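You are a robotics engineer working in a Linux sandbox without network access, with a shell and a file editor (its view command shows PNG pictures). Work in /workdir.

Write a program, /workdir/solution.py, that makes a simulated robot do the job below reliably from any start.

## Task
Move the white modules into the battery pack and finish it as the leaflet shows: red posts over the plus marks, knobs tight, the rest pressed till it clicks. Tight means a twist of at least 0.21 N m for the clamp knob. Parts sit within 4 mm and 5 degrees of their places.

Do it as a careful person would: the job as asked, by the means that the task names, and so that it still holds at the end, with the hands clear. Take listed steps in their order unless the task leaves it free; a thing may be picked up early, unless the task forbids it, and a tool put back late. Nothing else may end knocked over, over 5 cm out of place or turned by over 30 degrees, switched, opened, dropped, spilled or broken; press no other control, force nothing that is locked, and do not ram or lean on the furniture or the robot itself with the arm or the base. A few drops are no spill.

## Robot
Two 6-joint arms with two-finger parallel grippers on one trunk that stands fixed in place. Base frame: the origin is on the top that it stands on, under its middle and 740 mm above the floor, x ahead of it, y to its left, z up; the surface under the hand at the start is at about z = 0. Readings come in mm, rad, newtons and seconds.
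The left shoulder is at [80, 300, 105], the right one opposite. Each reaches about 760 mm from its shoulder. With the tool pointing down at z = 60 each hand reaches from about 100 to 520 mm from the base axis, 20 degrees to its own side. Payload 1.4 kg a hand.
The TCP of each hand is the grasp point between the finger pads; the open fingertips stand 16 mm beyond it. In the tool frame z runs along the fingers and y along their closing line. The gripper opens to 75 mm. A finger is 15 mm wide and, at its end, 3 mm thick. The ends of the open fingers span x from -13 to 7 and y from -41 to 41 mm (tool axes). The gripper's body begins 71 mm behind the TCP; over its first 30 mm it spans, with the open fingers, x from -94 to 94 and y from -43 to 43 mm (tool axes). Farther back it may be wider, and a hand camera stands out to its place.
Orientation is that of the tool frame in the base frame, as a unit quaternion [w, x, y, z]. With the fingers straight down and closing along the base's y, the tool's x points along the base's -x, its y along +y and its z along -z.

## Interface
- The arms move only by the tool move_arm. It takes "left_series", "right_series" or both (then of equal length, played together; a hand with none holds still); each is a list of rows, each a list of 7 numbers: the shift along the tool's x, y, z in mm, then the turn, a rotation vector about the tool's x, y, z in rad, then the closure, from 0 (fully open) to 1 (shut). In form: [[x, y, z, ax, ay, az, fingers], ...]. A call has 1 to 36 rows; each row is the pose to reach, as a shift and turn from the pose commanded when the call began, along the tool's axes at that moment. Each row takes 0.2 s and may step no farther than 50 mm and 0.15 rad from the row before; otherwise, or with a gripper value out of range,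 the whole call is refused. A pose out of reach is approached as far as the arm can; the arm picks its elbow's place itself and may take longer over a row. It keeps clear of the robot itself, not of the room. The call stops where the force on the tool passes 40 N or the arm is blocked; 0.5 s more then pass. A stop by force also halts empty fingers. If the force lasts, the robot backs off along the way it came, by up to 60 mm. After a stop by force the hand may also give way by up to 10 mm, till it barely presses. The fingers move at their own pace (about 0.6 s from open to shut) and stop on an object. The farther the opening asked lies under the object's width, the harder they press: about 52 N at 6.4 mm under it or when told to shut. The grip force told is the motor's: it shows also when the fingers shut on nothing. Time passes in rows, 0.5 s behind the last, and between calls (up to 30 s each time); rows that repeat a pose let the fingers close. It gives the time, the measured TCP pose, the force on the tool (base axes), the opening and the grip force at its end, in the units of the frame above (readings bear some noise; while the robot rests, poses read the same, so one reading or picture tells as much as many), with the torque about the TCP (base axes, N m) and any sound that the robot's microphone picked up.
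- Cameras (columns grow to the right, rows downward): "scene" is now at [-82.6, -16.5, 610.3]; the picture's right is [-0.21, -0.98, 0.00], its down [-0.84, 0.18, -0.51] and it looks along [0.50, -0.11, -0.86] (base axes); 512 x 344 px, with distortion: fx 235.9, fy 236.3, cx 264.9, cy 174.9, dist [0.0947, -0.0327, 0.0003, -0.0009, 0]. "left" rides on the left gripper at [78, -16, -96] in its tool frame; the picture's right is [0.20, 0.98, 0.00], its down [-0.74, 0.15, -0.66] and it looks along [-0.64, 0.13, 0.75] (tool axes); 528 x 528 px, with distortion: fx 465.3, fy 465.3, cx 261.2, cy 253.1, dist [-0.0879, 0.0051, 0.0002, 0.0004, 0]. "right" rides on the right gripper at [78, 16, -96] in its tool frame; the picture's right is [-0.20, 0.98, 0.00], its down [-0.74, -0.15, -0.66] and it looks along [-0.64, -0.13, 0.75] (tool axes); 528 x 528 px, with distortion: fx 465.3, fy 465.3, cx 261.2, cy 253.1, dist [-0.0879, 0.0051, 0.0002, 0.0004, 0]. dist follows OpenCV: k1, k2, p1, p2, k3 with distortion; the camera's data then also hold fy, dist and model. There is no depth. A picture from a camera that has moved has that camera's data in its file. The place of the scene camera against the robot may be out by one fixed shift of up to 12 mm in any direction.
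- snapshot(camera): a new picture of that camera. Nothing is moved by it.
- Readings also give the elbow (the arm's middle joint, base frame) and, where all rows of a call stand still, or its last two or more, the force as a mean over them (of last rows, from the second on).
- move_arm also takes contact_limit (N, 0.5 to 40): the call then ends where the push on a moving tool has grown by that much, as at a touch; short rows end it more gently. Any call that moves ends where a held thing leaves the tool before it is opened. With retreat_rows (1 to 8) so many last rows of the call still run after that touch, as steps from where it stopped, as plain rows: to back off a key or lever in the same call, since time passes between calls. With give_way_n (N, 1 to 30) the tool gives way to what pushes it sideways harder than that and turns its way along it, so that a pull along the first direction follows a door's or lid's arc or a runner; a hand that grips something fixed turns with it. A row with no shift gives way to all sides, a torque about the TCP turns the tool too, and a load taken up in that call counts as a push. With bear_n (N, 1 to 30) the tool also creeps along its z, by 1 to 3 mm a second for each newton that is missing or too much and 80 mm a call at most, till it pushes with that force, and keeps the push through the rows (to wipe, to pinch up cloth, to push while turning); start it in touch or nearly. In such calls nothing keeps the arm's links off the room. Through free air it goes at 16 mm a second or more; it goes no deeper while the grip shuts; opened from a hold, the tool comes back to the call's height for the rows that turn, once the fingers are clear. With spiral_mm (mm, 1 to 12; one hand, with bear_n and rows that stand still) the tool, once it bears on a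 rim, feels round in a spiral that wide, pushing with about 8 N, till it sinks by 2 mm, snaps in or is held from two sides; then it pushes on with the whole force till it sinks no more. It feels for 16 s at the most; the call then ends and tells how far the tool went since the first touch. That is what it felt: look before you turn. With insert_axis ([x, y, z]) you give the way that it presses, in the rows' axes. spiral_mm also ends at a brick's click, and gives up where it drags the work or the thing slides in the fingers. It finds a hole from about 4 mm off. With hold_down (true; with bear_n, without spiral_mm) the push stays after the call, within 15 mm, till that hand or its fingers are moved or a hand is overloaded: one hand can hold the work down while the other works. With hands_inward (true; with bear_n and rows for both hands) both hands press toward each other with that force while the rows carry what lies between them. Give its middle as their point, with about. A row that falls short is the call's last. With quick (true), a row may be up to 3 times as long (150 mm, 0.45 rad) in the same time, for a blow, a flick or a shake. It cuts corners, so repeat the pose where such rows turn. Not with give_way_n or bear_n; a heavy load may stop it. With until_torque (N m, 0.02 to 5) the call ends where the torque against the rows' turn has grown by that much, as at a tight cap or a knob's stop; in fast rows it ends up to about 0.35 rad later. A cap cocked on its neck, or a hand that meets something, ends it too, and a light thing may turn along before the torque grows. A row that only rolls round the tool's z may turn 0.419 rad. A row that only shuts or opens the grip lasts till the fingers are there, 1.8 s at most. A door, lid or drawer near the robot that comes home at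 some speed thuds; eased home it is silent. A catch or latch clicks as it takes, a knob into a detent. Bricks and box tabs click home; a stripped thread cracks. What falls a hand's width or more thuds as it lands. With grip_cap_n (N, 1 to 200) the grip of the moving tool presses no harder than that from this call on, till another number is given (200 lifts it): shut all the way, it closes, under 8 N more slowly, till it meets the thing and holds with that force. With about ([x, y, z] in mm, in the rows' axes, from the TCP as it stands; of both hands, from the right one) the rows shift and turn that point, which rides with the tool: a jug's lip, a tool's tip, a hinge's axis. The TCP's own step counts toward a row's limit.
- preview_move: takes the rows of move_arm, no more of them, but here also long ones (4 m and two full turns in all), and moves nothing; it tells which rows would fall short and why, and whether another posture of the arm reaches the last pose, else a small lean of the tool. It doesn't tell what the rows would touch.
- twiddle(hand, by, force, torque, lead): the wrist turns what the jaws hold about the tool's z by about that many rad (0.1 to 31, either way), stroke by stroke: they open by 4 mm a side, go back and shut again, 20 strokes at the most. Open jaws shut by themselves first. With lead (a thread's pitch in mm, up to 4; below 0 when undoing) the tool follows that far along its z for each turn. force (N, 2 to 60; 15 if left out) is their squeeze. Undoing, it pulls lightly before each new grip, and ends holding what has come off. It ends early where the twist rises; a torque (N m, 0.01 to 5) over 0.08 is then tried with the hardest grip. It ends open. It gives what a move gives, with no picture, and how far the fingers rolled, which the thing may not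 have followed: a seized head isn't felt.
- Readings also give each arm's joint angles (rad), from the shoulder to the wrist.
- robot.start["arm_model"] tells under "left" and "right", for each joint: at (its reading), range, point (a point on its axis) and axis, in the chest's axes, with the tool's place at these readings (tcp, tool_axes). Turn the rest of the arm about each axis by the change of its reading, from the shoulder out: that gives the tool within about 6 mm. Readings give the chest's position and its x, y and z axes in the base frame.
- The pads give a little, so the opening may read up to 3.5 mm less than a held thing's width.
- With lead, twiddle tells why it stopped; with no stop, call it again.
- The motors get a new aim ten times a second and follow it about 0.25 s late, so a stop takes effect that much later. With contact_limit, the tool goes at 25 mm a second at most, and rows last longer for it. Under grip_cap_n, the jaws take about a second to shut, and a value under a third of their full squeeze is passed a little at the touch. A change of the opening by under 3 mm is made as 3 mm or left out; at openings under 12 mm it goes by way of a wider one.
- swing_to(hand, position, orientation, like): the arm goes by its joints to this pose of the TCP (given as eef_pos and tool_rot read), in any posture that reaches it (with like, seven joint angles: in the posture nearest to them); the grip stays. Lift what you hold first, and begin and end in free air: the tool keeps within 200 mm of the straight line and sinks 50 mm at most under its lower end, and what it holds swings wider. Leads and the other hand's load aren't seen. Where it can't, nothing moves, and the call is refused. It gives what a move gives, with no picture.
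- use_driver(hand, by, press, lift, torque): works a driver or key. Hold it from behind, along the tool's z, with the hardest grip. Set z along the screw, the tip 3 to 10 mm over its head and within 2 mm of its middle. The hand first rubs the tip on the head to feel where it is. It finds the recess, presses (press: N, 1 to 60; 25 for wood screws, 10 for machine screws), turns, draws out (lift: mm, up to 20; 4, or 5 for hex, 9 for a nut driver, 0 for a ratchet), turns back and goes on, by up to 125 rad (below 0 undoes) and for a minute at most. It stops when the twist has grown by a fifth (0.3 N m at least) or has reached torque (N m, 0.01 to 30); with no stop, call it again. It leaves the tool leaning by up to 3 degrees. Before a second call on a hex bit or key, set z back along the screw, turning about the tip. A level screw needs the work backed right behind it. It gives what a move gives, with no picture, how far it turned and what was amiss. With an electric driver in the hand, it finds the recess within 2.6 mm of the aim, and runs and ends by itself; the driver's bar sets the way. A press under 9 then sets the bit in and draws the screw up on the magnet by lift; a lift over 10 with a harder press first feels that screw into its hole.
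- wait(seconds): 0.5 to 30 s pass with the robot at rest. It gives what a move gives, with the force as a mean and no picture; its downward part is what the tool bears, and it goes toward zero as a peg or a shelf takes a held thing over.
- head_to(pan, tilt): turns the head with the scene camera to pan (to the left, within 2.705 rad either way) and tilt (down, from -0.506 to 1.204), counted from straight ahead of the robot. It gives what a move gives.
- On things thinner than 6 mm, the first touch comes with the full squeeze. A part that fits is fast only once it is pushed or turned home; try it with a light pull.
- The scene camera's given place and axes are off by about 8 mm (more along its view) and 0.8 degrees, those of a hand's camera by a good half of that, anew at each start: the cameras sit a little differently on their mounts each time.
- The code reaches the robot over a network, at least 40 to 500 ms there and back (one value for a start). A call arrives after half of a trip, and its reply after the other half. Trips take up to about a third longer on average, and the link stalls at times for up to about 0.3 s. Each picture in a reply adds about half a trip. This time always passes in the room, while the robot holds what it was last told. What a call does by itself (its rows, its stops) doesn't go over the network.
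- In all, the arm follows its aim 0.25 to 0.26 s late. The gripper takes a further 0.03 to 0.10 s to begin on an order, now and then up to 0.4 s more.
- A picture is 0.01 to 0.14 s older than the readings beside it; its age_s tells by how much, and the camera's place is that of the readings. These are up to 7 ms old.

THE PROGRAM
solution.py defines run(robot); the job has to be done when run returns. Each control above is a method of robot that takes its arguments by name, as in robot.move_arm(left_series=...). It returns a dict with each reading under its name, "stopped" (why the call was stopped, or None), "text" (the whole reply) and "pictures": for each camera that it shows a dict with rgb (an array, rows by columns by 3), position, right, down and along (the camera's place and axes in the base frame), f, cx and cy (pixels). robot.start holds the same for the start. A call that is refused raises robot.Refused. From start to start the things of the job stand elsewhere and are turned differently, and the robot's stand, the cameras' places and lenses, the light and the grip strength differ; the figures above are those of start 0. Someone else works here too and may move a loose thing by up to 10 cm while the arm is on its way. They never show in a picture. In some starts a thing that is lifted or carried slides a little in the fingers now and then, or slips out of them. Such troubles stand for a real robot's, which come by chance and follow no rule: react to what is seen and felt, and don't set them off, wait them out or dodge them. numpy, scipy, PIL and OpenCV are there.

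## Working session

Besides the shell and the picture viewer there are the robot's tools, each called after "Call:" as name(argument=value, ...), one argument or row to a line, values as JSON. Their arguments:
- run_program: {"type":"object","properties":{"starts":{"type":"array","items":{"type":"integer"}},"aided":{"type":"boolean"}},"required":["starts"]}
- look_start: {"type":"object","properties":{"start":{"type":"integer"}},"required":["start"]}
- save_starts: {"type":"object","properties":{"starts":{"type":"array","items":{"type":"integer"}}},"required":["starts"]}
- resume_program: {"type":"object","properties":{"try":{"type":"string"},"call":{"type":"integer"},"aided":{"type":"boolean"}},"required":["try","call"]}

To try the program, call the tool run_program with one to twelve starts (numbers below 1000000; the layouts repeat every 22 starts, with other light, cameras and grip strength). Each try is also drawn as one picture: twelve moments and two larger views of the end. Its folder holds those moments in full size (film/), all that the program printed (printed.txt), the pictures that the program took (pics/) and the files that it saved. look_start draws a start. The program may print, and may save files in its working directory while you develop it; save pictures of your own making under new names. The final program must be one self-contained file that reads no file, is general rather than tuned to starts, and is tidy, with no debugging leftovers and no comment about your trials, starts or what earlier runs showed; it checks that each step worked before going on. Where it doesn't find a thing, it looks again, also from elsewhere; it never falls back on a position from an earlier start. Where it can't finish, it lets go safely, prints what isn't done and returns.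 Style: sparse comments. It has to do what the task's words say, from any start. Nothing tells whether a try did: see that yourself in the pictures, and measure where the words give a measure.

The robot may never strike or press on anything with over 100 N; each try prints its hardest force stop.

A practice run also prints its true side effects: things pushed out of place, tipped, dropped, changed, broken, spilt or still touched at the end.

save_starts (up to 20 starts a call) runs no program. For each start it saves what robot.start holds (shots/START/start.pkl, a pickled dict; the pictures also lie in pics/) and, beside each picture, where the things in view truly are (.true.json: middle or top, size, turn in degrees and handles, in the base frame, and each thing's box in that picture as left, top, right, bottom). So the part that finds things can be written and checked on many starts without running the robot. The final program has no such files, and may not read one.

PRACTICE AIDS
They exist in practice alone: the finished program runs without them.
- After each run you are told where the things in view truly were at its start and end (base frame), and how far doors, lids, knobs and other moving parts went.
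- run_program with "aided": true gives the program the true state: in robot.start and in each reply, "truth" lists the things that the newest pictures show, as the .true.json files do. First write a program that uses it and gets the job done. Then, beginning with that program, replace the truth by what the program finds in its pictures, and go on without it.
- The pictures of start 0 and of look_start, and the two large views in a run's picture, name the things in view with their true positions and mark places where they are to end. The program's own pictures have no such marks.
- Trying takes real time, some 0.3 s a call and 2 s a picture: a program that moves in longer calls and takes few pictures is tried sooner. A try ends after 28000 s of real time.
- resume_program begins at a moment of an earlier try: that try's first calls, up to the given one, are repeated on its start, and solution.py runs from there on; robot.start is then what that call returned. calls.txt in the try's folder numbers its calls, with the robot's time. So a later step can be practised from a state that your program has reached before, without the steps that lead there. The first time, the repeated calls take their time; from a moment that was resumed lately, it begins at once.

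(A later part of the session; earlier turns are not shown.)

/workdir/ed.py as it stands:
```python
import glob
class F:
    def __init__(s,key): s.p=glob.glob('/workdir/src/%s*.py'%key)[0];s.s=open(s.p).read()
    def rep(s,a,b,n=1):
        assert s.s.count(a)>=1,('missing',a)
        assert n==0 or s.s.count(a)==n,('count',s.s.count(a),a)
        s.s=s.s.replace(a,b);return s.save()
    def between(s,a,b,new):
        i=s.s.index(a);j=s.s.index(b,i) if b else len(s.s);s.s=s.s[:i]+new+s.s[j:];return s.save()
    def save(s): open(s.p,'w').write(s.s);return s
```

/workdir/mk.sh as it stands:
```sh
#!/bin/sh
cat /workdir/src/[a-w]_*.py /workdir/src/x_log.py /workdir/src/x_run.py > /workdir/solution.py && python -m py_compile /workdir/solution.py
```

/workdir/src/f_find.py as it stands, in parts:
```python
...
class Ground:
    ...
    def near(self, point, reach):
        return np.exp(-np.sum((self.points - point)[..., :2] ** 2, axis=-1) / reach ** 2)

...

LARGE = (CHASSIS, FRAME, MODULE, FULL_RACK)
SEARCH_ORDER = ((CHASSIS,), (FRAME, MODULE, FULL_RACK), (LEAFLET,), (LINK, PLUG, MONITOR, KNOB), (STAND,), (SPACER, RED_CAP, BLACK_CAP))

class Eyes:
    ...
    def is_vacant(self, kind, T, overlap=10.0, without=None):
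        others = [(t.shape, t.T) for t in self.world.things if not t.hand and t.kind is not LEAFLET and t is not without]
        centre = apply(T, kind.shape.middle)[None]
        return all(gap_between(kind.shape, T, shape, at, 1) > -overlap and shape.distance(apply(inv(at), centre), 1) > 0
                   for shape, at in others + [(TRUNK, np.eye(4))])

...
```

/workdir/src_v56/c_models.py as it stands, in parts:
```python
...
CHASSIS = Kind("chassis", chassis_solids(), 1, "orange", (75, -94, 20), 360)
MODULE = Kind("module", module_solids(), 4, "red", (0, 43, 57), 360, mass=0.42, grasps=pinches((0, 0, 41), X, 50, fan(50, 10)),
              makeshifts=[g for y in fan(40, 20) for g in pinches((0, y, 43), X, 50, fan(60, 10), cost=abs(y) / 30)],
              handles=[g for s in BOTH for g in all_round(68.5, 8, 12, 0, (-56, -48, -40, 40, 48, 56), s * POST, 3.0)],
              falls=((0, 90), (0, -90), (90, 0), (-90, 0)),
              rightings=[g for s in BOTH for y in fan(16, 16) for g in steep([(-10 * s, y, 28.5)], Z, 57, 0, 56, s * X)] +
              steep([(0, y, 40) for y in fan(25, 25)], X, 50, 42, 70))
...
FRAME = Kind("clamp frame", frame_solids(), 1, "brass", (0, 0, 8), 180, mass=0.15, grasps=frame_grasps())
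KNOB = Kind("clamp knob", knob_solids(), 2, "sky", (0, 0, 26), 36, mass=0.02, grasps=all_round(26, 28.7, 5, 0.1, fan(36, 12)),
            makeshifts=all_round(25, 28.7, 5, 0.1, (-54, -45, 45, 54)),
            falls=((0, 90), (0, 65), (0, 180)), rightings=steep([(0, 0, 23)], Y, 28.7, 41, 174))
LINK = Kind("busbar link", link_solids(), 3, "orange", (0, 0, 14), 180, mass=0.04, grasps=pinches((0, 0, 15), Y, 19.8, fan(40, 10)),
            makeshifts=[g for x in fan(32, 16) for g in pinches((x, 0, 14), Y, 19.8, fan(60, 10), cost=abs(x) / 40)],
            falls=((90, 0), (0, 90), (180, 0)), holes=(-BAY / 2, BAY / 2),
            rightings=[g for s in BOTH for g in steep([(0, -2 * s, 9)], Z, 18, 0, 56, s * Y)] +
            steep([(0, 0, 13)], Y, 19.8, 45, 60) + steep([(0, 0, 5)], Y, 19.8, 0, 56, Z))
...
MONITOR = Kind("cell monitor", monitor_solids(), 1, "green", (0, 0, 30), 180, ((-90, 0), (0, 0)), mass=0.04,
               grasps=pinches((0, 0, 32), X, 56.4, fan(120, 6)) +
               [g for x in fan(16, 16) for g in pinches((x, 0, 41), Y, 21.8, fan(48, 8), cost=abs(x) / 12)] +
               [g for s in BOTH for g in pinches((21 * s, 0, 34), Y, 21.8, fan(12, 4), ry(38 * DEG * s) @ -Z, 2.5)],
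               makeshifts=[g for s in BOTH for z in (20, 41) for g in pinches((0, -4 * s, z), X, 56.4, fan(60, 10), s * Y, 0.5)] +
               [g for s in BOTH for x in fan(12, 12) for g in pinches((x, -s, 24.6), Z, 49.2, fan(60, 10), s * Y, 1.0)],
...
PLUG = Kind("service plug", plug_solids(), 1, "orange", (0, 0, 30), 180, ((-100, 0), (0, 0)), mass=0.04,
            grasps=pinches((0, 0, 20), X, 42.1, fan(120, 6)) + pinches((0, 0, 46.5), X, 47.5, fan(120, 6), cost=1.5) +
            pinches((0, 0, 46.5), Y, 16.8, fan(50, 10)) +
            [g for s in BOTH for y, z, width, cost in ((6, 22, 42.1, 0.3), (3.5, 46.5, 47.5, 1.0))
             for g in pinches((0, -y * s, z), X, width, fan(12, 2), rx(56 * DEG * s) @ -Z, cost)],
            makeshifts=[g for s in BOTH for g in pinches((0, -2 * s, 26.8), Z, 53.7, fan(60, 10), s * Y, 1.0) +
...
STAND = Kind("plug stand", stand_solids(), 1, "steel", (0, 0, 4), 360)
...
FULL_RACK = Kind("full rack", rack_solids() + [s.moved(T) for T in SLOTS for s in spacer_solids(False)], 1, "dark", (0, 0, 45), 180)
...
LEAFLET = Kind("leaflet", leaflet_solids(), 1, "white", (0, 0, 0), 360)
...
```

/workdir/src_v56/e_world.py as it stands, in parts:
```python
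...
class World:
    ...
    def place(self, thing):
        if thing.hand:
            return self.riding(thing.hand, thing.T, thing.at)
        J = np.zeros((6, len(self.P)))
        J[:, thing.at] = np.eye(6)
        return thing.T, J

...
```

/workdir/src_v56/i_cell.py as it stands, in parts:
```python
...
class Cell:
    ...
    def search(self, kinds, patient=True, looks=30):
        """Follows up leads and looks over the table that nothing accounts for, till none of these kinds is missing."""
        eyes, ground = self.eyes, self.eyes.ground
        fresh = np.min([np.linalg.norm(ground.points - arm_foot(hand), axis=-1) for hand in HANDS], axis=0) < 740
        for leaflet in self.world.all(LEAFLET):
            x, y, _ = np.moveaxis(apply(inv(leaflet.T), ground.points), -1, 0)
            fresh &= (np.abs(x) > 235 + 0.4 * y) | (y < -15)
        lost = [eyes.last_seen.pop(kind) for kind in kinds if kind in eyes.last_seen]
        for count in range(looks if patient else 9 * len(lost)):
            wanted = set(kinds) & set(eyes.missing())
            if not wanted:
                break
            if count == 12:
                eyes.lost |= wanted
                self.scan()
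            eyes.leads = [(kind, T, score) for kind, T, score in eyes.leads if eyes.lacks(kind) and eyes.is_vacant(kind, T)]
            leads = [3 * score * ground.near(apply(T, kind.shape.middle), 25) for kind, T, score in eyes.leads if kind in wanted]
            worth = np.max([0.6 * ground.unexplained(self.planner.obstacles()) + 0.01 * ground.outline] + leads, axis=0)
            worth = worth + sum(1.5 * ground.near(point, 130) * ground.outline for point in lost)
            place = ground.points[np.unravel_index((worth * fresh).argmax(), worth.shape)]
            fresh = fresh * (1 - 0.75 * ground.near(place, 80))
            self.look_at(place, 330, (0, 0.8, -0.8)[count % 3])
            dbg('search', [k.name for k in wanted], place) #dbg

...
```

```bash
cd /workdir; export OMP_NUM_THREADS=1 OPENBLAS_NUM_THREADS=1; python - <<'EOF'
from ed import F
F('f').rep('''        others = [(t.shape, t.T) for t in self.world.things if not t.hand and t.kind is not LEAFLET and t is not without]
''','''        vague = (LEAFLET, STAND) if kind in BRIGHT else (LEAFLET,)
        others = [(t.shape, t.T) for t in self.world.things if not t.hand and t.kind not in vague and t is not without]
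''')
F('f').rep('''LARGE = (CHASSIS, FRAME, MODULE, FULL_RACK)
SEARCH_ORDER = ((CHASSIS,), (FRAME, MODULE, FULL_RACK), (LEAFLET,), (LINK, PLUG, MONITOR, KNOB), (STAND,)''','''LARGE, BRIGHT = (CHASSIS, FRAME, MODULE, FULL_RACK), (LINK, PLUG, MONITOR, KNOB)
SEARCH_ORDER = ((CHASSIS,), (FRAME, MODULE, FULL_RACK), (LEAFLET,), BRIGHT, (STAND,)''')
F('i').rep('''            fresh = fresh * (1 - 0.75 * ground.near(place, 80))
''','''            fresh = fresh * (1 - 0.75 * ground.near(place, 80))
            eyes.leads = [(kind, T, score * (0.4 if np.linalg.norm(T[:2, 3] - place[:2]) < 70 else 1)) for kind, T, score in eyes.leads]
''')
EOF
./mk.sh; grep -nE "TROUBLE|KEYS|BASE NOT|NOT SEEN|sits|proud|File|perched|OPENING|LETDOWN|DISPROVED" runs/056_start14[0234589]/dbg.txt | cut -c1-190
```

```text
runs/056_start140/dbg.txt:210:591 KEYS {'heard': 'snap'}
runs/056_start140/dbg.txt:222:617 KEYS {'heard': 'snap'}
runs/056_start140/dbg.txt:241:660 KEYS {'heard': 'snap'}
runs/056_start140/dbg.txt:250:681 KEYS {'heard': 'snap'}
runs/056_start140/dbg.txt:260:704 KEYS {'heard': 'snap'}
runs/056_start140/dbg.txt:287:773 KEYS {'heard': 'snap'}
runs/056_start140/dbg.txt:305:814 KEYS {'left hand out of reach, approached as far as the arm can': "row 1 (row 1: the arm would meet the robot's body; short by 4.0 mm and 0.017 rad)"}
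runs/056_start140/dbg.txt:311:824 KEYS {'left hand out of reach, approached as far as the arm can': "row 1 (row 1: the arm would meet the robot's body; short by 9.0 mm and 0.035 rad)"}
runs/056_start140/dbg.txt:313:826 KEYS {'left hand out of reach, approached as far as the arm can': "row 5 (row 5: the arm would meet the robot's body; short by 20.0 mm and 0.07 rad)"}
runs/056_start140/dbg.txt:318:835 KEYS {'left hand out of reach, approached as far as the arm can': "row 1 (row 1: the arm would meet the robot's body; short by 11.0 mm and 0.035 rad)"}
runs/056_start140/dbg.txt:320:837 KEYS {'heard': 'snap'}
runs/056_start140/dbg.txt:323:841 sits [-0.5 8.6 0.8 | 7.8 -0.3 -0.6]
runs/056_start140/dbg.txt:324:841 NOT SEEN SEATED
runs/056_start140/dbg.txt:326:845 sits [-0.5 0.4 -0.2 | -3.0 -0.2 -1.3]
runs/056_start142/dbg.txt:198:535 TROUBLE stopped in row 5 (right hand): the held thing left the tool
runs/056_start142/dbg.txt:220:557 KEYS {'heard': 'snap'}
runs/056_start142/dbg.txt:232:583 KEYS {'heard': 'snap'}
runs/056_start142/dbg.txt:237:596 TROUBLE the fingers do not get round the busbar link
runs/056_start142/dbg.txt:241:606 KEYS {'right hand out of reach, approached as far as the arm can': "row 2 (row 2: the arm would meet the robot's body; short by 3.0 mm and 0.017 rad)"}
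runs/056_start142/dbg.txt:242:607 TROUBLE the fingers do not get round the busbar link
runs/056_start142/dbg.txt:246:608 TROUBLE no free way for the right arm
runs/056_start142/dbg.txt:250:615 KEYS {'right hand out of reach, approached as far as the arm can': "row 1 (row 1: the arm would meet the robot's body; short by 5.0 mm and 0.017 rad)"}
runs/056_start142/dbg.txt:251:617 KEYS {'right hand out of reach, approached as far as the arm can': "row 2 (row 2: the arm would meet the robot's body; short by 3.0 mm and 0.0 rad)"}
runs/056_start142/dbg.txt:252:619 KEYS {'right hand out of reach, approached as far as the arm can': "row 2 (row 2: the arm would meet the robot's body; short by 3.0 mm and 0.017 rad)"}
runs/056_start142/dbg.txt:253:620 TROUBLE the fingers do not get round the busbar link
runs/056_start142/dbg.txt:257:632 KEYS {'left hand out of reach, approached as far as the arm can': "row 4 (row 4: the arm would meet the robot's body; short by 3.0 mm and 0.0 rad)"}
runs/056_start142/dbg.txt:272:666 KEYS {'heard': 'snap'}
runs/056_start142/dbg.txt:281:687 KEYS {'heard': 'snap'}
runs/056_start142/dbg.txt:291:708 KEYS {'heard': 'snap'}
runs/056_start142/dbg.txt:311:750 KEYS {'heard': 'snap'}
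runs/056_start142/dbg.txt:338:819 KEYS {'heard': 'snap'}
runs/056_start143/dbg.txt:102:269 sits [1.1 -1.5 -1.1 | -0.0 -0.1 -1.0]
runs/056_start143/dbg.txt:204:549 KEYS {'heard': 'snap'}
runs/056_start143/dbg.txt:216:573 KEYS {'heard': 'snap'}
runs/056_start143/dbg.txt:235:617 KEYS {'heard': 'snap'}
runs/056_start143/dbg.txt:243:638 KEYS {'heard': 'snap'}
runs/056_start143/dbg.txt:252:661 KEYS {'heard': 'snap'}
runs/056_start143/dbg.txt:276:722 KEYS {'heard': 'snap'}
runs/056_start143/dbg.txt:296:773 KEYS {'heard': 'snap'}
runs/056_start144/dbg.txt:201:540 KEYS {'heard': 'snap'}
runs/056_start144/dbg.txt:213:565 KEYS {'heard': 'snap'}
runs/056_start144/dbg.txt:224:587 KEYS {'heard': 'snap'}
runs/056_start144/dbg.txt:234:609 KEYS {'heard': 'snap'}
runs/056_start144/dbg.txt:244:632 KEYS {'heard': 'snap'}
runs/056_start144/dbg.txt:270:695 KEYS {'heard': 'snap'}
runs/056_start144/dbg.txt:299:767 KEYS {'heard': 'snap'}
runs/056_start144/dbg.txt:302:773 sits [3.0 -1.7 -3.1 | -0.4 -2.0 -0.9]
runs/056_start144/dbg.txt:303:773 NOT SEEN SEATED
runs/056_start144/dbg.txt:304:775 sits [0.1 0.5 -2.2 | -0.2 -0.5 -1.1]
runs/056_start145/dbg.txt:116:297 sits [-1.6 -0.5 -1.1 | 0.1 0.1 0.0]
runs/056_start145/dbg.txt:242:634 KEYS {'left hand out of reach, approached as far as the arm can': "row 1 (row 1: the arm can't take that pose from this posture; short by 0.0 mm and 0.052 r
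runs/056_start145/dbg.txt:261:665 KEYS {'heard': 'snap'}
runs/056_start145/dbg.txt:273:690 KEYS {'heard': 'snap'}
runs/056_start145/dbg.txt:284:719 KEYS {'heard': 'snap'}
runs/056_start145/dbg.txt:293:742 KEYS {'heard': 'snap'}
runs/056_start145/dbg.txt:302:764 KEYS {'heard': 'snap'}
runs/056_start145/dbg.txt:320:808 KEYS {'heard': 'snap'}
runs/056_start145/dbg.txt:339:855 KEYS {'heard': 'snap'}
runs/056_start148/dbg.txt:30:95 perched module 0.58 [400.5 483.9  39.5] [0.  0.1 1. ] []
runs/056_start148/dbg.txt:32:95 TROUBLE the module is not where it was
runs/056_start148/dbg.txt:82:221 sits [1.5 -1.7 -1.0 | -0.0 -0.1 -0.3]
runs/056_start148/dbg.txt:114:298 TROUBLE the cooling spacer does not go in
runs/056_start148/dbg.txt:140:356 sits [2.4 -1.5 1.7 | 2.7 -3.0 4.0]
runs/056_start148/dbg.txt:141:356 NOT SEEN SEATED
runs/056_start148/dbg.txt:142:359 sits [-2.4 -5.5 3.7 | -0.2 1.6 1.2]
runs/056_start148/dbg.txt:143:359 NOT SEEN SEATED
runs/056_start148/dbg.txt:144:361 sits [-2.6 -1.5 2.0 | -0.9 -0.7 2.0]
runs/056_start148/dbg.txt:145:361 TROUBLE the cooling spacer does not sit in its place
runs/056_start148/dbg.txt:278:709 KEYS {'heard': 'snap'}
runs/056_start148/dbg.txt:292:748 KEYS {'heard': 'snap'}
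runs/056_start148/dbg.txt:312:795 KEYS {'heard': 'snap'}
runs/056_start148/dbg.txt:321:816 KEYS {'heard': 'snap'}
runs/056_start148/dbg.txt:338:858 KEYS {'heard': 'snap'}
runs/056_start148/dbg.txt:357:906 KEYS {'heard': 'snap'}
runs/056_start148/dbg.txt:377:958 KEYS {'heard': 'snap'}
runs/056_start149/dbg.txt:96:260 sits [1.6 -1.3 -0.9 | -0.3 -1.9 -0.4]
runs/056_start149/dbg.txt:212:562 KEYS {'heard': 'snap'}
runs/056_start149/dbg.txt:224:588 KEYS {'heard': 'snap'}
runs/056_start149/dbg.txt:238:617 KEYS {'heard': 'snap'}
runs/056_start149/dbg.txt:247:638 KEYS {'heard': 'snap'}
runs/056_start149/dbg.txt:256:660 KEYS {'heard': 'snap'}
runs/056_start149/dbg.txt:281:722 KEYS {'heard': 'snap'}
runs/056_start149/dbg.txt:309:793 KEYS {'heard': 'snap'}
```

```bash
cd /workdir; cat src/j_job.py; sed -n '140,$p' src/k_work.py; cat src/z_final.py
```

```text
# Picking a part up and setting it down.

SLIDES = (spread((0.3, 0.1, 0.3), (0.2, 0.6, 0.2)), spread((4, 0.5, 4), (1, 6, 1)), spread((8, 1, 8), (2, 20, 2)))
SEATED = spread((0.4, 0.4, 0.3), (0.3, 0.3, 0.3))
TRIES = ((0, 0), (0, 0), (0, 0), (2, 0), (-2, 0), (0, 0), (0, 2), (0, -2), (4, 0), (-4, 0))
FINGERTIPS = np.array([(0, -20, 10), (0, 20, 10)])


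def key_points(kind):
    """Points on a part's foot that have to meet their places."""
    reach = {FRAME: (STUD, 0), LINK: (BAY / 2, 0), MODULE: (25, 58), SPACER: (0, 47), MONITOR: (20, 0), PLUG: (15, 0)}.get(kind, (0, 0))
    return np.array([(s * reach[0], s * reach[1], 0) for s in BOTH])


def heading(T):
    return yaw_of(T @ pose(R=ry(math.pi)))


def top_of(thing):
    return apply(thing.T, thing.shape.hull)[:, 2].max()


class Handler(Cell):
    def __init__(self, robot):
        super().__init__(robot)
        self.attempt = None

    @property
    def held(self):
        return next((thing for thing in self.world.things if thing.hand), None)

    def backed_off(self, hand, T, rise):
        """A pose that much higher, backed along the tool as far as the arm's reach allows."""
        back = -T[:3, 2] / max(-T[2, 2], 0.7)
        return self.planner.easiest(hand, [shifted(T, rise * (s * back + (1 - s) * Z)) for s in (1, 0.5, 0, 1.5)])

    def lift(self, hand, rise):
        arm = self.arms[hand]
        if self.planner.margin(hand, shifted(arm.tool, (0, 0, rise))) > 0.02:
            arm.move(shifted(arm.tool, (0, 0, rise)), 10, touching=True)
        else:
            arm.follow(rows_through(hand, [arm.posture.q, self.planner.raised(hand, arm.posture.q, arm.reading[2, 3] + rise + 6)]),
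                       touching=True)

    def sees(self, hand, thing, view):
        """Whether a thing shows about where it is thought to be; it may have tipped or not have gone all the way in."""
        self.eyes.look(hand, view)
        doubt = spread((4, 4, 2), (6, 6, 4) if thing.kind in (MONITOR, PLUG) or thing.dropped and thing.loose else (1.5, 1.5, 4))
        was = thing.T #dbg
        seen = thing in self.world.things and \
            self.world.best_fit(hand, view, thing, (0 * doubt, doubt), -thing.T[:3, :3] @ thing.shape.middle)
        if seen and thing.kind is FRAME:
            self.eyes.find_ends(hand, view, thing)
        if not seen or self.world.last_merit < 0.4 or angle_between(was, thing.T) > 3 * DEG or np.linalg.norm((was - thing.T)[:3, 3]) > 2.5: dbg('sees', seen, seen and '%.2f' % self.world.last_merit, mmdeg(difference(thing.T, was))) #dbg
        return seen

    def see_target(self, hand, thing, sd, surely=True):
        self.world.loosen(thing.at, sd)
        view = self.eyes.take(hand)
        if self.sees(hand, thing, view):
            self.mind_way_up(hand, view, thing)
        elif surely or thing not in self.world.things or self.eyes.shown(hand, view, thing)[0] > 0.4:
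            self.eyes.lose(thing)
            raise Trouble(f"the {thing} is not where it was")

    def mind_way_up(self, hand, view, thing):
        if self.eyes.is_upended(hand, view, thing):
            raise Slip(f"the {thing} is the other way up")

    def see_load(self, thing, others=()):
        """Fits the held thing, which may have slid, and the things that it is to meet; gives those of them that fit."""
        hand, helper = thing.hand, self.arms[thing.hand].other.hand
        if not self.arms[hand].holds(thing.width):
            raise Slip(f"the {thing} has slipped")
        view = self.eyes.take(hand)
        was = thing.T #dbg
        seen = self.world.best_fit(hand, view, thing, SLIDES, thing.T[:3, 3])
        if self.world.last_merit < 0.4 or np.linalg.norm(apply(thing.T, thing.shape.middle) - apply(was, thing.shape.middle)) > 2.5 or angle_between(was, thing.T) > 3 * DEG: dbg('load %.2f' % self.world.last_merit, mmdeg(difference(thing.T, was))) #dbg
        fitted = self.eyes.track(hand, view, others)
        if seen:
            self.mind_way_up(hand, view, thing)
        if helper not in self.parked:
            was = inv(self.chassis.T) @ self.world.where(thing) #dbg
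            view = self.eyes.take(helper)
            self.eyes.track(helper, view, others)
            seen |= self.world.best_fit(helper, view, thing, (SLIDES[0] * (not seen), *SLIDES[1:]), thing.T[:3, 3])
            if thing.kind is FRAME:
                self.eyes.find_ends(helper, view, thing)
            dbg('helper %.2f' % self.world.last_merit, mmdeg(difference(inv(self.chassis.T) @ self.world.where(thing), was))) #dbg
        thing.unseen = 0 if seen else thing.unseen + 1
        return fitted

    def bring_helper(self, thing):
        """Sets the other hand's camera where it sees the held thing from another side."""
        helper = self.arms[thing.hand].other.hand
        points = apply(self.world.where(thing), key_points(thing.kind))
        target = min(points, key=lambda point: np.linalg.norm(point - arm_foot(helper)))
        across = math.atan2(*self.world.tool(thing.hand)[1::-1, 1]) - math.atan2(*(target - arm_foot(helper))[1::-1])
        views = (self.planner.view_pose(helper, target, distance, wrap(across, math.pi)) for distance in (230, 400))
        T = next((T for T in views if T is not None), None)
        if CFG.get('nohelper'): T = None #dbg
        if T is not None:
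            self.parked.discard(helper)
            with contextlib.suppress(NoWay):
                self.go(helper, self.arms[helper].joints_for(T))

    def take_hold(self, thing, hand, grasp):
        arm = self.take_up(hand)

        def tool_at(rise=0.0):
            return self.backed_off(hand, thing.T @ grasp.entry, rise)

        self.attempt = (hand, tool_at())
        gap = self.planner.opening(hand, tool_at(), grasp.span, self.planner.obstacles(without=thing))[0]
        dbg('pick', thing, hand, 'lean %.0f gap %.0f' % (math.acos(-tool_at()[2, 2]) / DEG, gap), thing.T[:3, 3], '' if grasp in thing.kind.grasps else 'MAKESHIFT %s %.0f' % (apply(grasp.T, (0, 0, 10)), angle_between(grasp.T, grasp.entry) / DEG)) #dbg
        depth = top_of(thing) - apply(tool_at(), (0, 0, 16))[2]
        arm.closure = 1 - gap / FULL_GAP
        self.travel(hand, tool_at(depth + 35))
        self.see_target(hand, thing, spread((2, 2, 0), (0, 0, 2)), surely=False)
        arm.move(tool_at(depth + 6))
        self.see_target(hand, thing, spread((0.5, 0.5, 0), (0, 0, 0.5)))
        arm.settle(tool_at(depth + 6), FINGERTIPS, 0.3 * (gap - grasp.span), 3)
        arm.move(tool_at(), 10)
        self.eyes.track(hand, self.eyes.take(hand), [thing])
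        if arm.miss(tool_at(), FINGERTIPS) > 7 or not arm.settle(tool_at(), FINGERTIPS, 1.3, 3) < 4:
            raise Trouble(f"the fingers do not get round the {thing}")
        off = mmdeg(difference(inv(tool_at()) @ arm.tool, np.eye(4))) #dbg
        arm.grip(0)
        dbg('at grasp', off, 'gap', arm.posture.gap, grasp.width) #dbg

    def draw_nearer(self, thing, hand, grasp, shift):
        arm = self.arms[hand]
        self.take_hold(thing, hand, grasp)
        before = arm.tool
        arm.move(shifted(before, shift), 8, touching=True)
        arm.grip(min(grasp.span + 14, FULL_GAP))
        thing.T = shifted(thing.T, (arm.tool - before)[:3, 3] * (1, 1, 0))
        arm.move(shifted(arm.tool, 55 * -arm.tool[:3, 2]), 10, touching=True)
        self.see_target(hand, thing, spread((12, 12, 0), (0, 0, 12)))

    def pick(self, thing, hand, grasp):
        arm, world, rise = self.arms[hand], self.world, self.planner.clear_rise(thing, thing.T)
        self.take_hold(thing, hand, grasp)
        if not arm.holds(grasp.width):
            world.loosen(thing.at, spread((4, 4, 0), (0, 0, 6)))
            raise Trouble(f"the {thing} was missed")
        world.attach(thing, hand, grasp)
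        if grasp not in thing.kind.grasps:
            world.loosen(thing.at, spread((2, 0.5, 2), (3, 4, 3)), thing.T[:3, 3])
            thing.setbacks, rise = 1, rise + 15
        self.lift(hand, rise)
        self.see_load(thing)

    def height_over(self, thing, stop):
        return apply(inv(stop.pose()) @ self.world.where(thing), key_points(thing.kind))[:, 2].max()

    def enter(self, thing, stop, has_entered):
        """Lowers the held thing onto a stop, looking and aiming anew till it has gone in."""
        hand, world = thing.hand, self.world
        arm = self.take_up(hand)
        beside = [stop.base] + [t for t in world.things if stop.seat and t.kind.mass and not t.loose] if stop.base else []

        def tool_at(rise):
            return stop.pose(rise) @ inv(thing.T)

        def hover():
            self.travel(hand, tool_at(self.planner.clear_rise(thing, stop.pose()) + 8))
            return self.see_load(thing, beside)

        def mind_hold():
            room = self.planner.opening(hand, tool_at(0), thing.width, self.planner.obstacles())[1]
            if room < -2 or self.planner.margin(hand, tool_at(0)) < 0.01:
                raise Trouble(f"the {thing} has shifted in the fingers")
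            if stop.base and thing.unseen > 2:
                raise Trouble(f"the {thing} does not hang as it should")

        def off(): #dbg
            return mmdeg(difference(inv(stop.pose()) @ world.where(thing), np.eye(4))) #dbg
        dbg('put', thing, stop.seat and stop.seat.local[:3, 3], 'lean %.0f' % (math.acos(-tool_at(0)[2, 2]) / DEG), stop.pose()[:3, 3]) #dbg
        self.attempt = (hand, tool_at(0))
        world.shake(beside, 0.7)
        if not hover() and beside:
            dbg('BASE NOT SEEN') #dbg
            self.regain(beside)
            hover()
        if thing.kind is FRAME:
            self.bring_helper(thing)
            self.see_load(thing, beside)
            arm.move(tool_at(self.height_over(thing, stop)), 10)
        arm.push_at = apply(thing.T, thing.shape.middle)
        deep, wide = stop.mouth > 30, self.chassis.T[:3, 0] * (stop.seat.wide if stop.seat else 0)
        for attempt, (ahead, aside) in enumerate(TRIES):
            mind_hold()
            aim = rz(heading(arm.tool) + math.pi / 2 * deep) @ (ahead, aside, 0) * (0.7 if thing.kind is FRAME else 1)
            arm.move(shifted(tool_at(stop.mouth + 5), aim + wide), 10)
            if attempt == (0 if stop.cost or thing.kind is PLUG and stop.base or thing.unseen else 1):
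                self.bring_helper(thing)
            self.see_load(thing, beside)
            mind_hold()
            if stop.base:
                arm.settle(shifted(tool_at(stop.mouth + 3), aim + wide), apply(thing.T, key_points(thing.kind)), 0.8)
            over = off() #dbg
            if deep:
                arm.move(shifted(tool_at(stop.mouth - 12), aim + wide), 6, touching=True)
                dbg('mouth', off()) #dbg
                if self.height_over(thing, stop) > stop.mouth - 6:
                    continue
                if wide.any():
                    arm.move(shifted(tool_at(stop.mouth - 18), aim), 6, touching=True)
            arm.sounds.clear()
            arm.move(shifted(tool_at(-1), aim), 6, push=3)
            dbg('over', over, 'down', off(), arm.sounds) #dbg
            if has_entered():
                return
        raise Trouble(f"the {thing} does not go in")

    def put(self, thing, stop):
        self.enter(thing, stop, lambda: not stop.base or self.height_over(thing, stop) < min(stop.mouth - 3, 8))
        self.let_go(thing, stop)
        if thing.unseen:
            self.eyes.lose(thing)

    def let_go(self, thing, stop):
        hand, world = thing.hand, self.world
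        arm = self.take_up(hand)
        gap = self.planner.opening(hand, arm.tool, thing.width, self.planner.obstacles())[0]
        if stop.seat:
            world.detach(thing, stop.pose(), SEATED, world.place(stop.base))
            thing.loose = False
        elif stop.base:
            world.detach(thing, stop.pose(), 2 * SEATED, world.place(stop.base))
        else:
            off = difference(world.where(thing), stop.pose()) * (1, 1, 0, 0, 0, 1)
            world.detach(thing, nudged(stop.pose(), off), spread((2, 2, 0.3), (0.5, 0.5, 2)), world.place(thing))
        arm.relax()
        arm.grip(gap)
        if arm.posture.gap < gap - 4:
            dbg('OPENING BLOCKED', gap, arm.posture.gap) #dbg
            arm.grip(max(arm.posture.gap - 3, thing.width + 3))
        arm.move(self.backed_off(hand, arm.tool, top_of(thing) - apply(arm.tool, (0, 0, 16))[2] + 25), 10)

    def recover(self):
        """After a mishap: finds out what the hands still hold, and lifts them clear."""
        for hand, arm in self.arms.items():
            thing = arm.posture.held
            if hand in self.parked:
                continue
            if thing and not arm.holds(thing.width):
                self.world.detach(thing, self.world.where(thing), SEATED, None)
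                self.eyes.lose(thing)
            with contextlib.suppress(Trouble):
                if arm.push:
                    arm.relax()
                if arm.closure == 1 and not arm.posture.held:
                    arm.grip(arm.posture.gap + 12)
                load = arm.posture.held
                lowest = apply(self.world.where(load), load.shape.hull)[:, 2].min() if load else arm.tool[2, 3] - 16
                if lowest < 115:
                    self.lift(hand, 125 - lowest)
            options = [(min(self.planner.margin(hand, shifted(T, (0, 0, 20))), 0.3) + T[2, 2] ** 2 - 0.1 * (hand in self.parked), hand, T)
                       for hand in HANDS for T in tools if self.planner.margin(hand, T) > 0.08 and self.planner.room(hand, T, 0, obstacles) > 3]
            if heard or not options:
                continue
            _, hand, T = max(options, key=lambda option: option[0])
            arm = self.take_up(hand)
            arm.closure, arm.push_at = 1.0, np.array([-5 * np.sign(round(T[2, 0], 1)), 0, 16])
            self.travel(hand, shifted(T, (0, 0, 25)))
            self.sees(hand, thing, self.eyes.take(hand))
            T = shifted(T, apply(thing.T, top) - apply(T, arm.push_at))
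            arm.settle(shifted(T, (0, 0, 8)), arm.push_at[None], 1.2)
            arm.sounds.clear()
            arm.move(T, 6, push=3)
            heard = self.clicked(arm, 32)
            arm.follow([arm.posture.q], push=3)
            proud.append(apply(arm.tool, arm.push_at)[2] - apply(self.chassis.T @ seat.meant, top)[2])
            dbg('proud', proud) #dbg
            arm.relax()
            arm.move(shifted(arm.tool, (0, 0, 25)), 10, touching=True)
        if not heard and max(proud, default=9) > 2:
            self.unseat(seat)
        seat.fast = True
        self.world.define(thing, self.chassis.T @ seat.meant, SEATED, self.world.place(self.chassis))
        self.check(seat, next(hand for hand in HANDS if hand not in self.parked))

    def free_turns(self, hand, tool_at, way):
        """The angles to which the tool can go round a knob, as far as the arm's limits and the room allow."""
        obstacles = [(shape, at) for shape, at in self.planner.obstacles(hand) if shape in (LEAFLET.shape, TRUNK, *BERTHS)]
        turns = way * NOTCH * np.arange(41)
        for count, turn in enumerate(turns[1:], 1):
            if self.planner.margin(hand, tool_at(turn)) < 0.06 or self.planner.room(hand, tool_at(turn), KNOB_GAP, obstacles) < 8:
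                break
        return turns[:count]

    def knob_hold(self, seat):
        """The hand for a knob, and its tool's pose by roll and rise: upright, or leaning as little as the reach demands."""
        def hold(hand, lean, roll, rise=0.0):
            pads = apply(self.chassis.T, (*seat.local[:2, 3], KNOB_TOOL - 8 + rise))
            bearing = math.atan2(*(pads - arm_foot(hand))[1::-1])
            return pose(pads, rz(bearing) @ ry(-lean) @ down(roll)) @ pose((0, 0, -8))

        for lean in np.arange(0, 0.26, 0.01):
            ease = {hand: min(self.planner.margin(hand, hold(hand, lean, 0.0)), 0.25) for hand in HANDS}
            if max(ease.values()) > 0.068:
                hand = max(HANDS, key=lambda hand: (ease[hand] > 0.068, ease[hand] - 0.006 * (hand in self.parked)))
                dbg('knob hold', hand, lean, ease) #dbg
                return hand, functools.partial(hold, hand, lean)
        raise Missing("the knob is out of reach")

    def start_thread(self, thing, stop):
        """Turns a knob onto its stud and tries it with a light pull."""
        def tool_at(turn):
            return stop.pose() @ flat(0, 0, turn) @ inv(thing.T)

        arm, T = self.take_up(thing.hand), tool_at(0.0)
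        arm.follow([arm.joints_for(tool_at(turn)) for turn in self.free_turns(arm.hand, tool_at, -1)], push=3, until_torque=0.35)
        turn, low = wrap(heading(arm.tool) - heading(T) + 2.5) - 2.5, arm.tool
        arm.follow([arm.joints_for(shifted(low, (0, 0, 5)))], push=-3)
        caught = arm.tool[2, 3] - low[2, 3] < 3.5 and arm.holds(thing.width)
        dbg('thread', turn / DEG, 'rise', arm.tool[2, 3] - low[2, 3]) #dbg
        if caught:
            stop.turn, stop.seat.turns = stop.turn + turn, -turn / (2 * math.pi)
        else:
            arm.follow([arm.joints_for(shifted(low, (0, 0, 12)))], touching=True)
            arm.follow(rows_through(arm.hand, [arm.posture.q, arm.joints_for(shifted(T, (0, 0, low[2, 3] - T[2, 3] + 12)))]))
        return caught

    def wind(self, seat, until=99.0):
        """Screws a knob down, stroke by stroke, till it is tight or has made that many turns."""
        knob, world, width = seat.thing, self.world, KNOB.grasps[0].width
        hand, hold = self.knob_hold(seat)
        arm = self.take_up(hand)
        start, end = (self.free_turns(hand, hold, way)[-1] for way in (1, -1))
        stroke = start - end
        if stroke < 4 * NOTCH:
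            raise Missing("there is no room to turn the knob")

        def rows(turns):
            return [arm.joints_for(hold(start - turn)) for turn in turns]

        def turned():
            return wrap(heading(hold(start)) - heading(arm.tool) - 2.5) + 2.5

        arm.closure = 1 - KNOB_GAP / FULL_GAP
        self.travel(hand, hold(start - NOTCH, 25))
        self.eyes.look(hand)
        arm.move(hold(start), 10)
        for _ in range(40):
            arm.settle(hold(start), FINGERTIPS, 1.8, 3)
            arm.grip(0)
            if not arm.holds(width):
                raise Trouble("the knob was missed")
            end, twist = min(stroke, 2 * math.pi * (until - seat.turns)), 0.0
            if arm.follow(rows(np.arange(NOTCH, end + NOTCH / 2, NOTCH)), touching=True, until_torque=TIGHT - 0.02):
                for q in rows(np.arange(turned() + 0.06, stroke, 0.06)[:8]):
                    if twist < TIGHT and arm.holds(width):
                        arm.follow([q], touching=True)
                        twist = (STIFFNESS[5] * (q - arm.posture.q)[5] + arm.torque[2]) / 2
                        dbg('twist %.2f %.2f' % (twist, arm.torque[2])) #dbg
            seat.turns += turned() / (2 * math.pi)
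            seat.fast = twist >= TIGHT and arm.holds(width)
            dbg('stroke %.0f turns %.2f' % (turned() / DEG, seat.turns), mmdeg(difference(arm.tool, hold(start - turned()))), '%.2f' % arm.torque[2], arm.posture.gap) #dbg
            arm.grip(KNOB_GAP)
            if seat.fast or seat.turns > until - 0.05:
                break
            arm.follow(rows(np.append(np.arange(turned() - NOTCH, 0, -NOTCH), 0)))
        else:
            raise Trouble("the knob does not get tight")
        T = self.chassis.T @ flat(*seat.local[:2, 3], 0, max(THREAD_TOP - PITCH * seat.turns, 75.5))
        world.define(knob, pose(T[:3, 3], rz(heading(arm.tool) + math.pi / 2 - 18 * DEG)), spread((0.4, 0.4, 1), (0.3, 0.3, 10)), world.place(self.chassis))
        world.loosen(world.all(FRAME)[0].at, spread((0.5, 0.5, 0.5), (0.3, 0.3, 0)))
        arm.move(shifted(arm.tool, (0, 0, 30)), 10)
        fitted = self.eyes.look(hand)
        dbg('wound', knob in fitted, mmdeg(difference(inv(self.chassis.T) @ knob.T, np.eye(4)))) #dbg

    def clamp(self, seats):
        """Runs one knob down close to the frame before the other is tightened, so that the frame stays level."""
        near = THREAD_TOP - 76.8
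        seats = sorted((seat for seat in seats if not seat.fast), key=lambda seat: self.nearer_hand(seat.thing.T[:3, 3]) in self.parked)
        if len(seats) == 2 and max(seat.turns for seat in seats) * PITCH < near - 0.1:
            self.wind(seats[0], near / PITCH)
        else:
            self.wind(min(seats, key=lambda seat: seat.turns))

    def advance(self, seats):
        """Does the next thing that a step needs."""
        free, thing = [seat for seat in seats if not seat.thing], self.held
        unfinished = [seat for seat in seats if seat.thing and not seat.fast]
        if thing:
            route = self.route(thing, free)
            if route is None:
                self.set_down(thing)
                raise (Missing if self.held else Trouble)(f"no way was found for the {thing}")
            (self.fit_in if route.stop.seat else self.put)(thing, self.adopt(thing, route).stop)
        elif unfinished and seats[0].kind is not KNOB:
            self.press_home(unfinished[0])
        elif not free:
            self.clamp(seats)
        else:
            self.fetch(free)

    def fetch(self, seats):
        kind = seats[0].kind
        self.search([kind] + [FULL_RACK] * (kind is SPACER), patient=not any(thing.loose for thing in self.world.all(kind)))
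        loose = [thing for thing in self.world.all(kind) if thing.loose]
        routes = [(route, thing) for thing in loose for route in [self.route(thing, seats)] if route]
        if routes:
            route, thing = min(routes, key=lambda option: (not option[1].dropped, option[0].cost))
            dbg('costs', [round(r[0], 1) for r, t in routes]) #dbg
            return self.pick(thing, self.adopt(thing, route).hand, route.grasp)
        for thing in loose:
            drag = self.planner.drag(thing)
            if drag:
                return self.draw_nearer(thing, *drag)
        for thing in loose:
            self.world.shake([thing], 5)
            if thing not in self.look_at(thing.T[:3, 3], 260):
                self.eyes.lose(thing)
        raise Missing(f"no {kind.name} was found within reach")

    def set_down(self, thing):
        """Sets the held thing on the table as it ought to rest or, failing that, as it hangs, to be looked for anew."""
        tilts = [lying(thing.shape, down(0, lean) @ thing.T[:3, :3]) for lean in fan(0.75, 0.25)]
        for ways in (None, [(T, 0.1 * apply(T, thing.shape.middle)[2]) for T in tilts]):
            route = self.planner.search(thing, self.planner.table_stops(thing, ways), [])
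            if route:
                self.put(thing, route.stop)
                if ways:
                    self.eyes.lose(thing)
                return

    def persist(self, action, done, patience):
        """Repeats an action till all is done, recovering from mishaps while the patience lasts."""
        for _ in range(6 * patience):
            if done() or patience <= 0:
                break
            checkpoint(self) #dbg
            self.attempt = None
            try:
                action()
            except (Trouble, self.robot.Refused, ValueError, LookupError) as trouble:
                print("Mishap:", trouble)
                if not isinstance(trouble, Trouble): dbg(traceback.format_exc()) #dbg
                dbg('TROUBLE', trouble) #dbg
                if CFG.get('halt'): raise #dbg
                patience -= {Missing: 3, Slip: 0.5}.get(type(trouble), 1)
                if self.attempt and not isinstance(trouble, Slip):
                    self.planner.failures.append(self.attempt)
                if self.held:
                    self.held.setbacks += 1
                self.promise = None
                self.recover()
        return done()

    def work(self):
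        going = self.persist(self.survey, lambda: self.surveyed, 6)
        for seats in self.steps:
            going = going and self.persist(lambda: self.advance(seats), lambda: all(seat.fast for seat in seats), 10 + 2 * len(seats))

    def finish(self):
        for action in (self.recover, lambda: self.held and self.set_down(self.held), lambda: self.park("left"),
                       lambda: self.park("right"), lambda: self.robot.head_to(pan=0.0, tilt=1.0)):
            with contextlib.suppress(Trouble, self.robot.Refused):
                action()
        left = [seat.kind.name for seats in self.steps for seat in seats if not seat.fast]
        print("Not done: " + ", ".join(left) if left else "The pack is finished.")


def run(robot):
    job = Job(robot)
    try:
        job.work()
    except Exception as error:
        print("Stopped:", error)
    job.finish()
```

```bash
cd /workdir; export OMP_NUM_THREADS=1 OPENBLAS_NUM_THREADS=1; sed -n 1,140p src/h_plan.py; sed -n 296,330p runs/056_start140/dbg.txt | cut -c1-200; sed -n 233,262p runs/056_start142/dbg.txt | cut -c1-200
```

```text
# Planning: room for the arm, paths, and the grasps and stopovers that bring a part to its place.

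ROOMY, HEADROOM, LEAST_MARGIN = 15.0, 88.0, 0.04
TUCKS = [(-0.12, 1.82, 1.1, 0), (-0.1, 1.65, 1.23, 0), (-0.2, 1.55, 1.3, 0), (-0.35, 1.55, 1.25, 0)]


class Stop:
    """A place for a part; mouth is the height over it at which the part meets the rim of what takes it."""

    def __init__(self, where, turn=0.0, mouth=0.0, base=None, seat=None, cost=0.0):
        self.where, self.turn, self.mouth, self.base, self.seat, self.cost = where, turn, mouth, base, seat, cost

    def pose(self, rise=0.0):
        return shifted(self.where() @ flat(0, 0, self.turn), (0, 0, rise))


Route = collections.namedtuple("Route", "cost hand grasp stop tools")


def berth(hand, q, gaps):
    """How far hand and wrist, at these readings, stay outside the room that the robot keeps clear about itself."""
    frames, column = chain(hand, q), arm_foot(hand) * (1, -1, 1)
    tools, shoulder = frames[-1], frames[1]
    fingers = np.vstack([FINGER_BALLS * (1, s, 1, 1) for s in BOTH])
    balls = np.vstack([fingers, HAND_BALLS * (1, SIDE[hand], 1, 1)])
    P = np.einsum("nij,kj->nki", tools[:, :3, :3], balls[:, :3]) + tools[:, None, :3, 3]
    P[:, :len(fingers)] += np.sign(fingers[:, 1:2]) * (np.reshape(gaps, (-1, 1)) / 2 * tools[:, :3, 1])[:, None]
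    least = np.min([np.linalg.norm(F[:, :2, 3] - column[:2], axis=1) for F in frames[3:5]], axis=0) - PARKED_RADIUS - WRIST_RADIUS
    block = (frames[3] @ (*WRIST_BLOCK[:3], 1))[:, None, :3]
    for points, radii, rods in ((P, balls[:, 3], [MAST, *FIXED_RODS, (column + 80 * Z, column + 370 * Z, PARKED_RADIUS)]),
                                ((P - shoulder[:, None, :3, 3]) @ shoulder[:, :3, :3], balls[:, 3], SHOULDER_RODS),
                                (block, WRIST_BLOCK[3], [MAST])):
        for a, b, radius in rods:
            along = np.subtract(b, a)
            off = points - a - np.clip((points - a) @ along / (along @ along), 0, 1)[..., None] * along
            least = np.minimum(least, (np.linalg.norm(off, axis=-1) - radii).min(1) - radius)
    return least


def turns_of(kind):
    return np.arange(0, 2 * math.pi - 0.01, kind.period if kind.period > 1 else math.pi / 6)


class Planner:
    def __init__(self, world, ground):
        self.world, self.ground = world, ground
        self.failures = []

    def margin(self, hand, T):
        return self.world.rough_joints(hand, T)[1]

    def easiest(self, hand, tools):
        """The first of these poses that is well within reach and clear of the robot, or else the best of them."""
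        q, margins = self.world.rough_joints(hand, np.array(tools))
        return tools[np.minimum(np.minimum(margins / 0.12, (berth(hand, q, self.world.arms[hand].gap) - 4) / 12), 1).argmax()]

    def obstacles(self, hand=None, without=None):
        found = [(t.shape, t.T) for t in self.world.things if not t.hand and t is not without] + [(TRUNK, np.eye(4))]
        for other in HANDS if hand else ():
            if other != hand:
                arm = self.world.arms[other]
                frames = self.world.links(other, arm.q)
                found += [(LINKS[0], frames[0])] + list(zip(BERTHS, frames))[1:]
                found += [(arm.held.shape, self.world.where(arm.held))] if arm.held else []
        return found

    @staticmethod
    def room_for(shape, T, obstacles, most=ROOMY):
        return min([most] + [gap_between(shape, T, other, at, most) for other, at in obstacles])

    @staticmethod
    def hand_parts(T, gap, held):
        return [(fingers_shape(round(gap)), T, 0), (CASING, T, 2)] + ([(held.shape, T @ held.T, 0)] if held else [])

    def lowest(self, T, gap, held):
        return min(apply(at, shape.hull)[:, 2].min() - extra for shape, at, extra in self.hand_parts(T, gap, held))

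    def room(self, hand, T, gap, obstacles, held=None, most=ROOMY):
        """The least distance of arm, hand and load from the table and the obstacles; the bulkier parts need more."""
        q = self.world.rough_joints(hand, T)[0]
        frames = self.world.links(hand, q)
        least = min(most, self.lowest(T, gap, held), berth(hand, q[None], gap)[0] - 3)
        for shape, at, extra in self.hand_parts(T, gap, held):
            least = self.room_for(shape, at, obstacles, least + 2.5 * extra) - 2.5 * extra
        if held:
            least = self.room_for(held.shape, T @ held.T, list(zip(LINKS, frames))[:2], least)
        for shape, at in list(zip(LINKS, frames))[2:]:
            least = min(least, apply(at, shape.hull)[:, 2].min() - 8, self.room_for(shape, at, obstacles, least + 8) - 8)
        return least

    def opening(self, hand, T, width, obstacles):
        """The gap to open to at a grasp, and the room that is then left on the fingers' tighter side."""
        best = (-np.inf, FULL_GAP)
        for gap in np.minimum(width + np.array([20, 14, 10, 7]), FULL_GAP):
            fingers, inside = fingers_shape(round(gap)), (gap - width) / 2
            if inside > best[0]:
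                above = apply(T, fingers.hull)[:, 2].min() + 4
                best = max(best, (min(self.room_for(fingers, T, obstacles, 8), above, inside), float(gap)))
        return best[1], min(best[0], self.room(hand, T, best[1], obstacles, most=8))

    def clear_rise(self, thing, T):
        obstacles = self.obstacles(without=thing)
        rises = (h for h in range(20, 120, 8) if self.room_for(thing.shape, shifted(T, (0, 0, h)), obstacles) > 7)
        return next(rises, 120)

    def raised(self, hand, q, height):
        """A posture with the tool at that height: straight up as far as that goes, then by the shoulder."""
        T = fk(hand, q)
        for z in np.arange(T[2, 3] + 10, height + 5, 10):
            higher, margin = ik(hand, shifted(T, (0, 0, z - T[2, 3])))
            if margin < 0.08:
                break
            q = higher
        while fk(hand, q)[2, 3] < height - 6 and q[1] > -1.2:
            q = q - (0, 0.02, 0, 0, 0, 0)
        return q

    def detours(self, hand, start, goal):
        """Postures to go by, the plainest first."""
        low = max(fk(hand, q)[2, 3] for q in (start, goal))
        yield []
        ups = [[self.raised(hand, q, low + h) for q in (start, goal)] for h in (0, 25, 55, 90, 140, 200)]
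        yield from ups[:4]
        for up, tuck in zip(ups[1:], TUCKS):
            tucked = [np.array([q[0], *tuck, q[5]]) for q in (start, goal)]
            yield from ([up[0], *between, up[1]] for between in ([np.mean(tucked, 0)], tucked[:1], tucked[1:], tucked))
        yield from ups[4:] + [tucked]
        rng = self.world.rng
        for _ in range(150):
            ends = [((start, goal), *ups)[k][side] for side, k in enumerate(rng.integers(0, 4, 2))]
            between = np.clip(ends + rng.normal(size=(2, 6)) * (0.5, 0.3, 0.4, 0.4, 0.3, 0.6), Q_LOW + 0.45, Q_HIGH - 0.1)
            yield [ends[0], *between[rng.random(2) < 0.65], ends[1]]

    def path(self, hand, goal):
        """Rows of joint readings from here to the readings goal: high enough for what may have been moved, low with a load."""
        arm, obstacles = self.world.arms[hand], self.obstacles(hand)

        def survey(q):
796 over [-0.1 -0.1 11.8 | -0.1 -0.1 -0.0] down [1.4 2.3 8.7 | 1.7 -0.6 0.0] []
801 over [-0.1 0.5 12.7 | -0.0 0.0 0.0] down [-1.8 0.3 8.0 | 1.6 -0.3 0.1] []
802 press 8 [ 192.1 -114.8   50.8] []
803 press 12 [ 192.8 -113.8   51.3] []
804 press 16 [ 192.5 -113.3   51.6] []
805 press 20 [ 192.4 -111.7   51.1] []
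811 over [-0.4 0.3 11.5 | -0.1 0.1 -0.0] down [1.0 0.6 8.6 | 1.3 -0.3 0.1] []
812 press 8 [ 191.9 -117.3   50.9] []
813 press 12 [ 193.3 -116.3   51.3] []
814 KEYS {'left hand out of reach, approached as far as the arm can': "row 1 (row 1: the arm would meet the robot's body; short by 4.0 mm and 0.017 rad)"}
815 press 16 [ 192.3 -117.3   50.8] []
816 press 20 [ 193.9 -114.3   51.2] []
821 over [0.1 -1.9 13.0 | -0.1 -0.2 -0.1] down [1.4 -0.3 8.6 | 1.9 -0.5 0.0] []
822 press 8 [ 190.1 -117.8   50.9] []
823 press 12 [ 191.  -117.3   51. ] []
824 KEYS {'left hand out of reach, approached as far as the arm can': "row 1 (row 1: the arm would meet the robot's body; short by 9.0 mm and 0.035 rad)"}
825 press 16 [ 190.6 -118.2   50.8] []
826 KEYS {'left hand out of reach, approached as far as the arm can': "row 5 (row 5: the arm would meet the robot's body; short by 20.0 mm and 0.07 rad)"}
827 press 20 [ 190.2 -117.9   50.7] []
832 over [-0.0 1.2 12.4 | -0.1 -0.1 -0.1] down [-0.7 5.9 5.7 | 1.5 -0.2 0.3] []
833 press 8 [ 195.6 -115.9   47. ] []
834 press 12 [ 195.4 -115.7   46.1] []
835 KEYS {'left hand out of reach, approached as far as the arm can': "row 1 (row 1: the arm would meet the robot's body; short by 11.0 mm and 0.035 rad)"}
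836 press 16 [ 194.8 -116.6   45.4] []
837 KEYS {'heard': 'snap'}
837 press 20 [ 196.6 -112.8   42.5] ['snap']
841 sees True 0.52 [8.6 0.3 0.8 | -0.5 -7.7 -0.5]
841 sits [-0.5 8.6 0.8 | 7.8 -0.3 -0.6]
841 NOT SEEN SEATED
845 sees True 0.60 [-7.3 -0.1 -0.4 | -0.3 9.2 -0.5]
845 sits [-0.5 0.4 -0.2 | -3.0 -0.2 -1.3]
583 press 20 [297.7  16.6  92.6] ['snap']
587 ---
587 costs [1.4]
587 pick busbar link right lean 10 gap 40 [  44.1 -161.    -0. ] 
596 TROUBLE the fingers do not get round the busbar link
597 ---
597 costs [3.8]
597 pick busbar link right lean 10 gap 40 [  44.1 -160.6    0. ] 
606 KEYS {'right hand out of reach, approached as far as the arm can': "row 2 (row 2: the arm would meet the robot's body; short by 3.0 mm and 0.017 rad)"}
607 TROUBLE the fingers do not get round the busbar link
608 ---
608 costs [5.7]
608 pick busbar link right lean 40 gap 40 [  44.1 -160.5    0. ] 
608 TROUBLE no free way for the right arm
608 ---
608 costs [6.4]
608 pick busbar link right lean 10 gap 40 [  44.1 -160.5    0. ] 
615 KEYS {'right hand out of reach, approached as far as the arm can': "row 1 (row 1: the arm would meet the robot's body; short by 5.0 mm and 0.017 rad)"}
617 KEYS {'right hand out of reach, approached as far as the arm can': "row 2 (row 2: the arm would meet the robot's body; short by 3.0 mm and 0.0 rad)"}
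619 KEYS {'right hand out of reach, approached as far as the arm can': "row 2 (row 2: the arm would meet the robot's body; short by 3.0 mm and 0.017 rad)"}
620 TROUBLE the fingers do not get round the busbar link
621 ---
621 costs [6.8]
623 pick busbar link left lean 10 gap 40 [  43.8 -160.5    0. ] 
632 KEYS {'left hand out of reach, approached as far as the arm can': "row 4 (row 4: the arm would meet the robot's body; short by 3.0 mm and 0.0 rad)"}
634 at grasp [0.5 -0.7 -1.4 | -0.1 0.1 0.1] gap 19.2 19.8
636 ---
636 put busbar link None lean 10 [410.  180.    0.1]
642 over [0.6 0.0 5.2 | -0.1 -0.1 0.1] down [-0.7 -0.3 -1.3 | -0.0 0.2 0.0] []
645 ---
```

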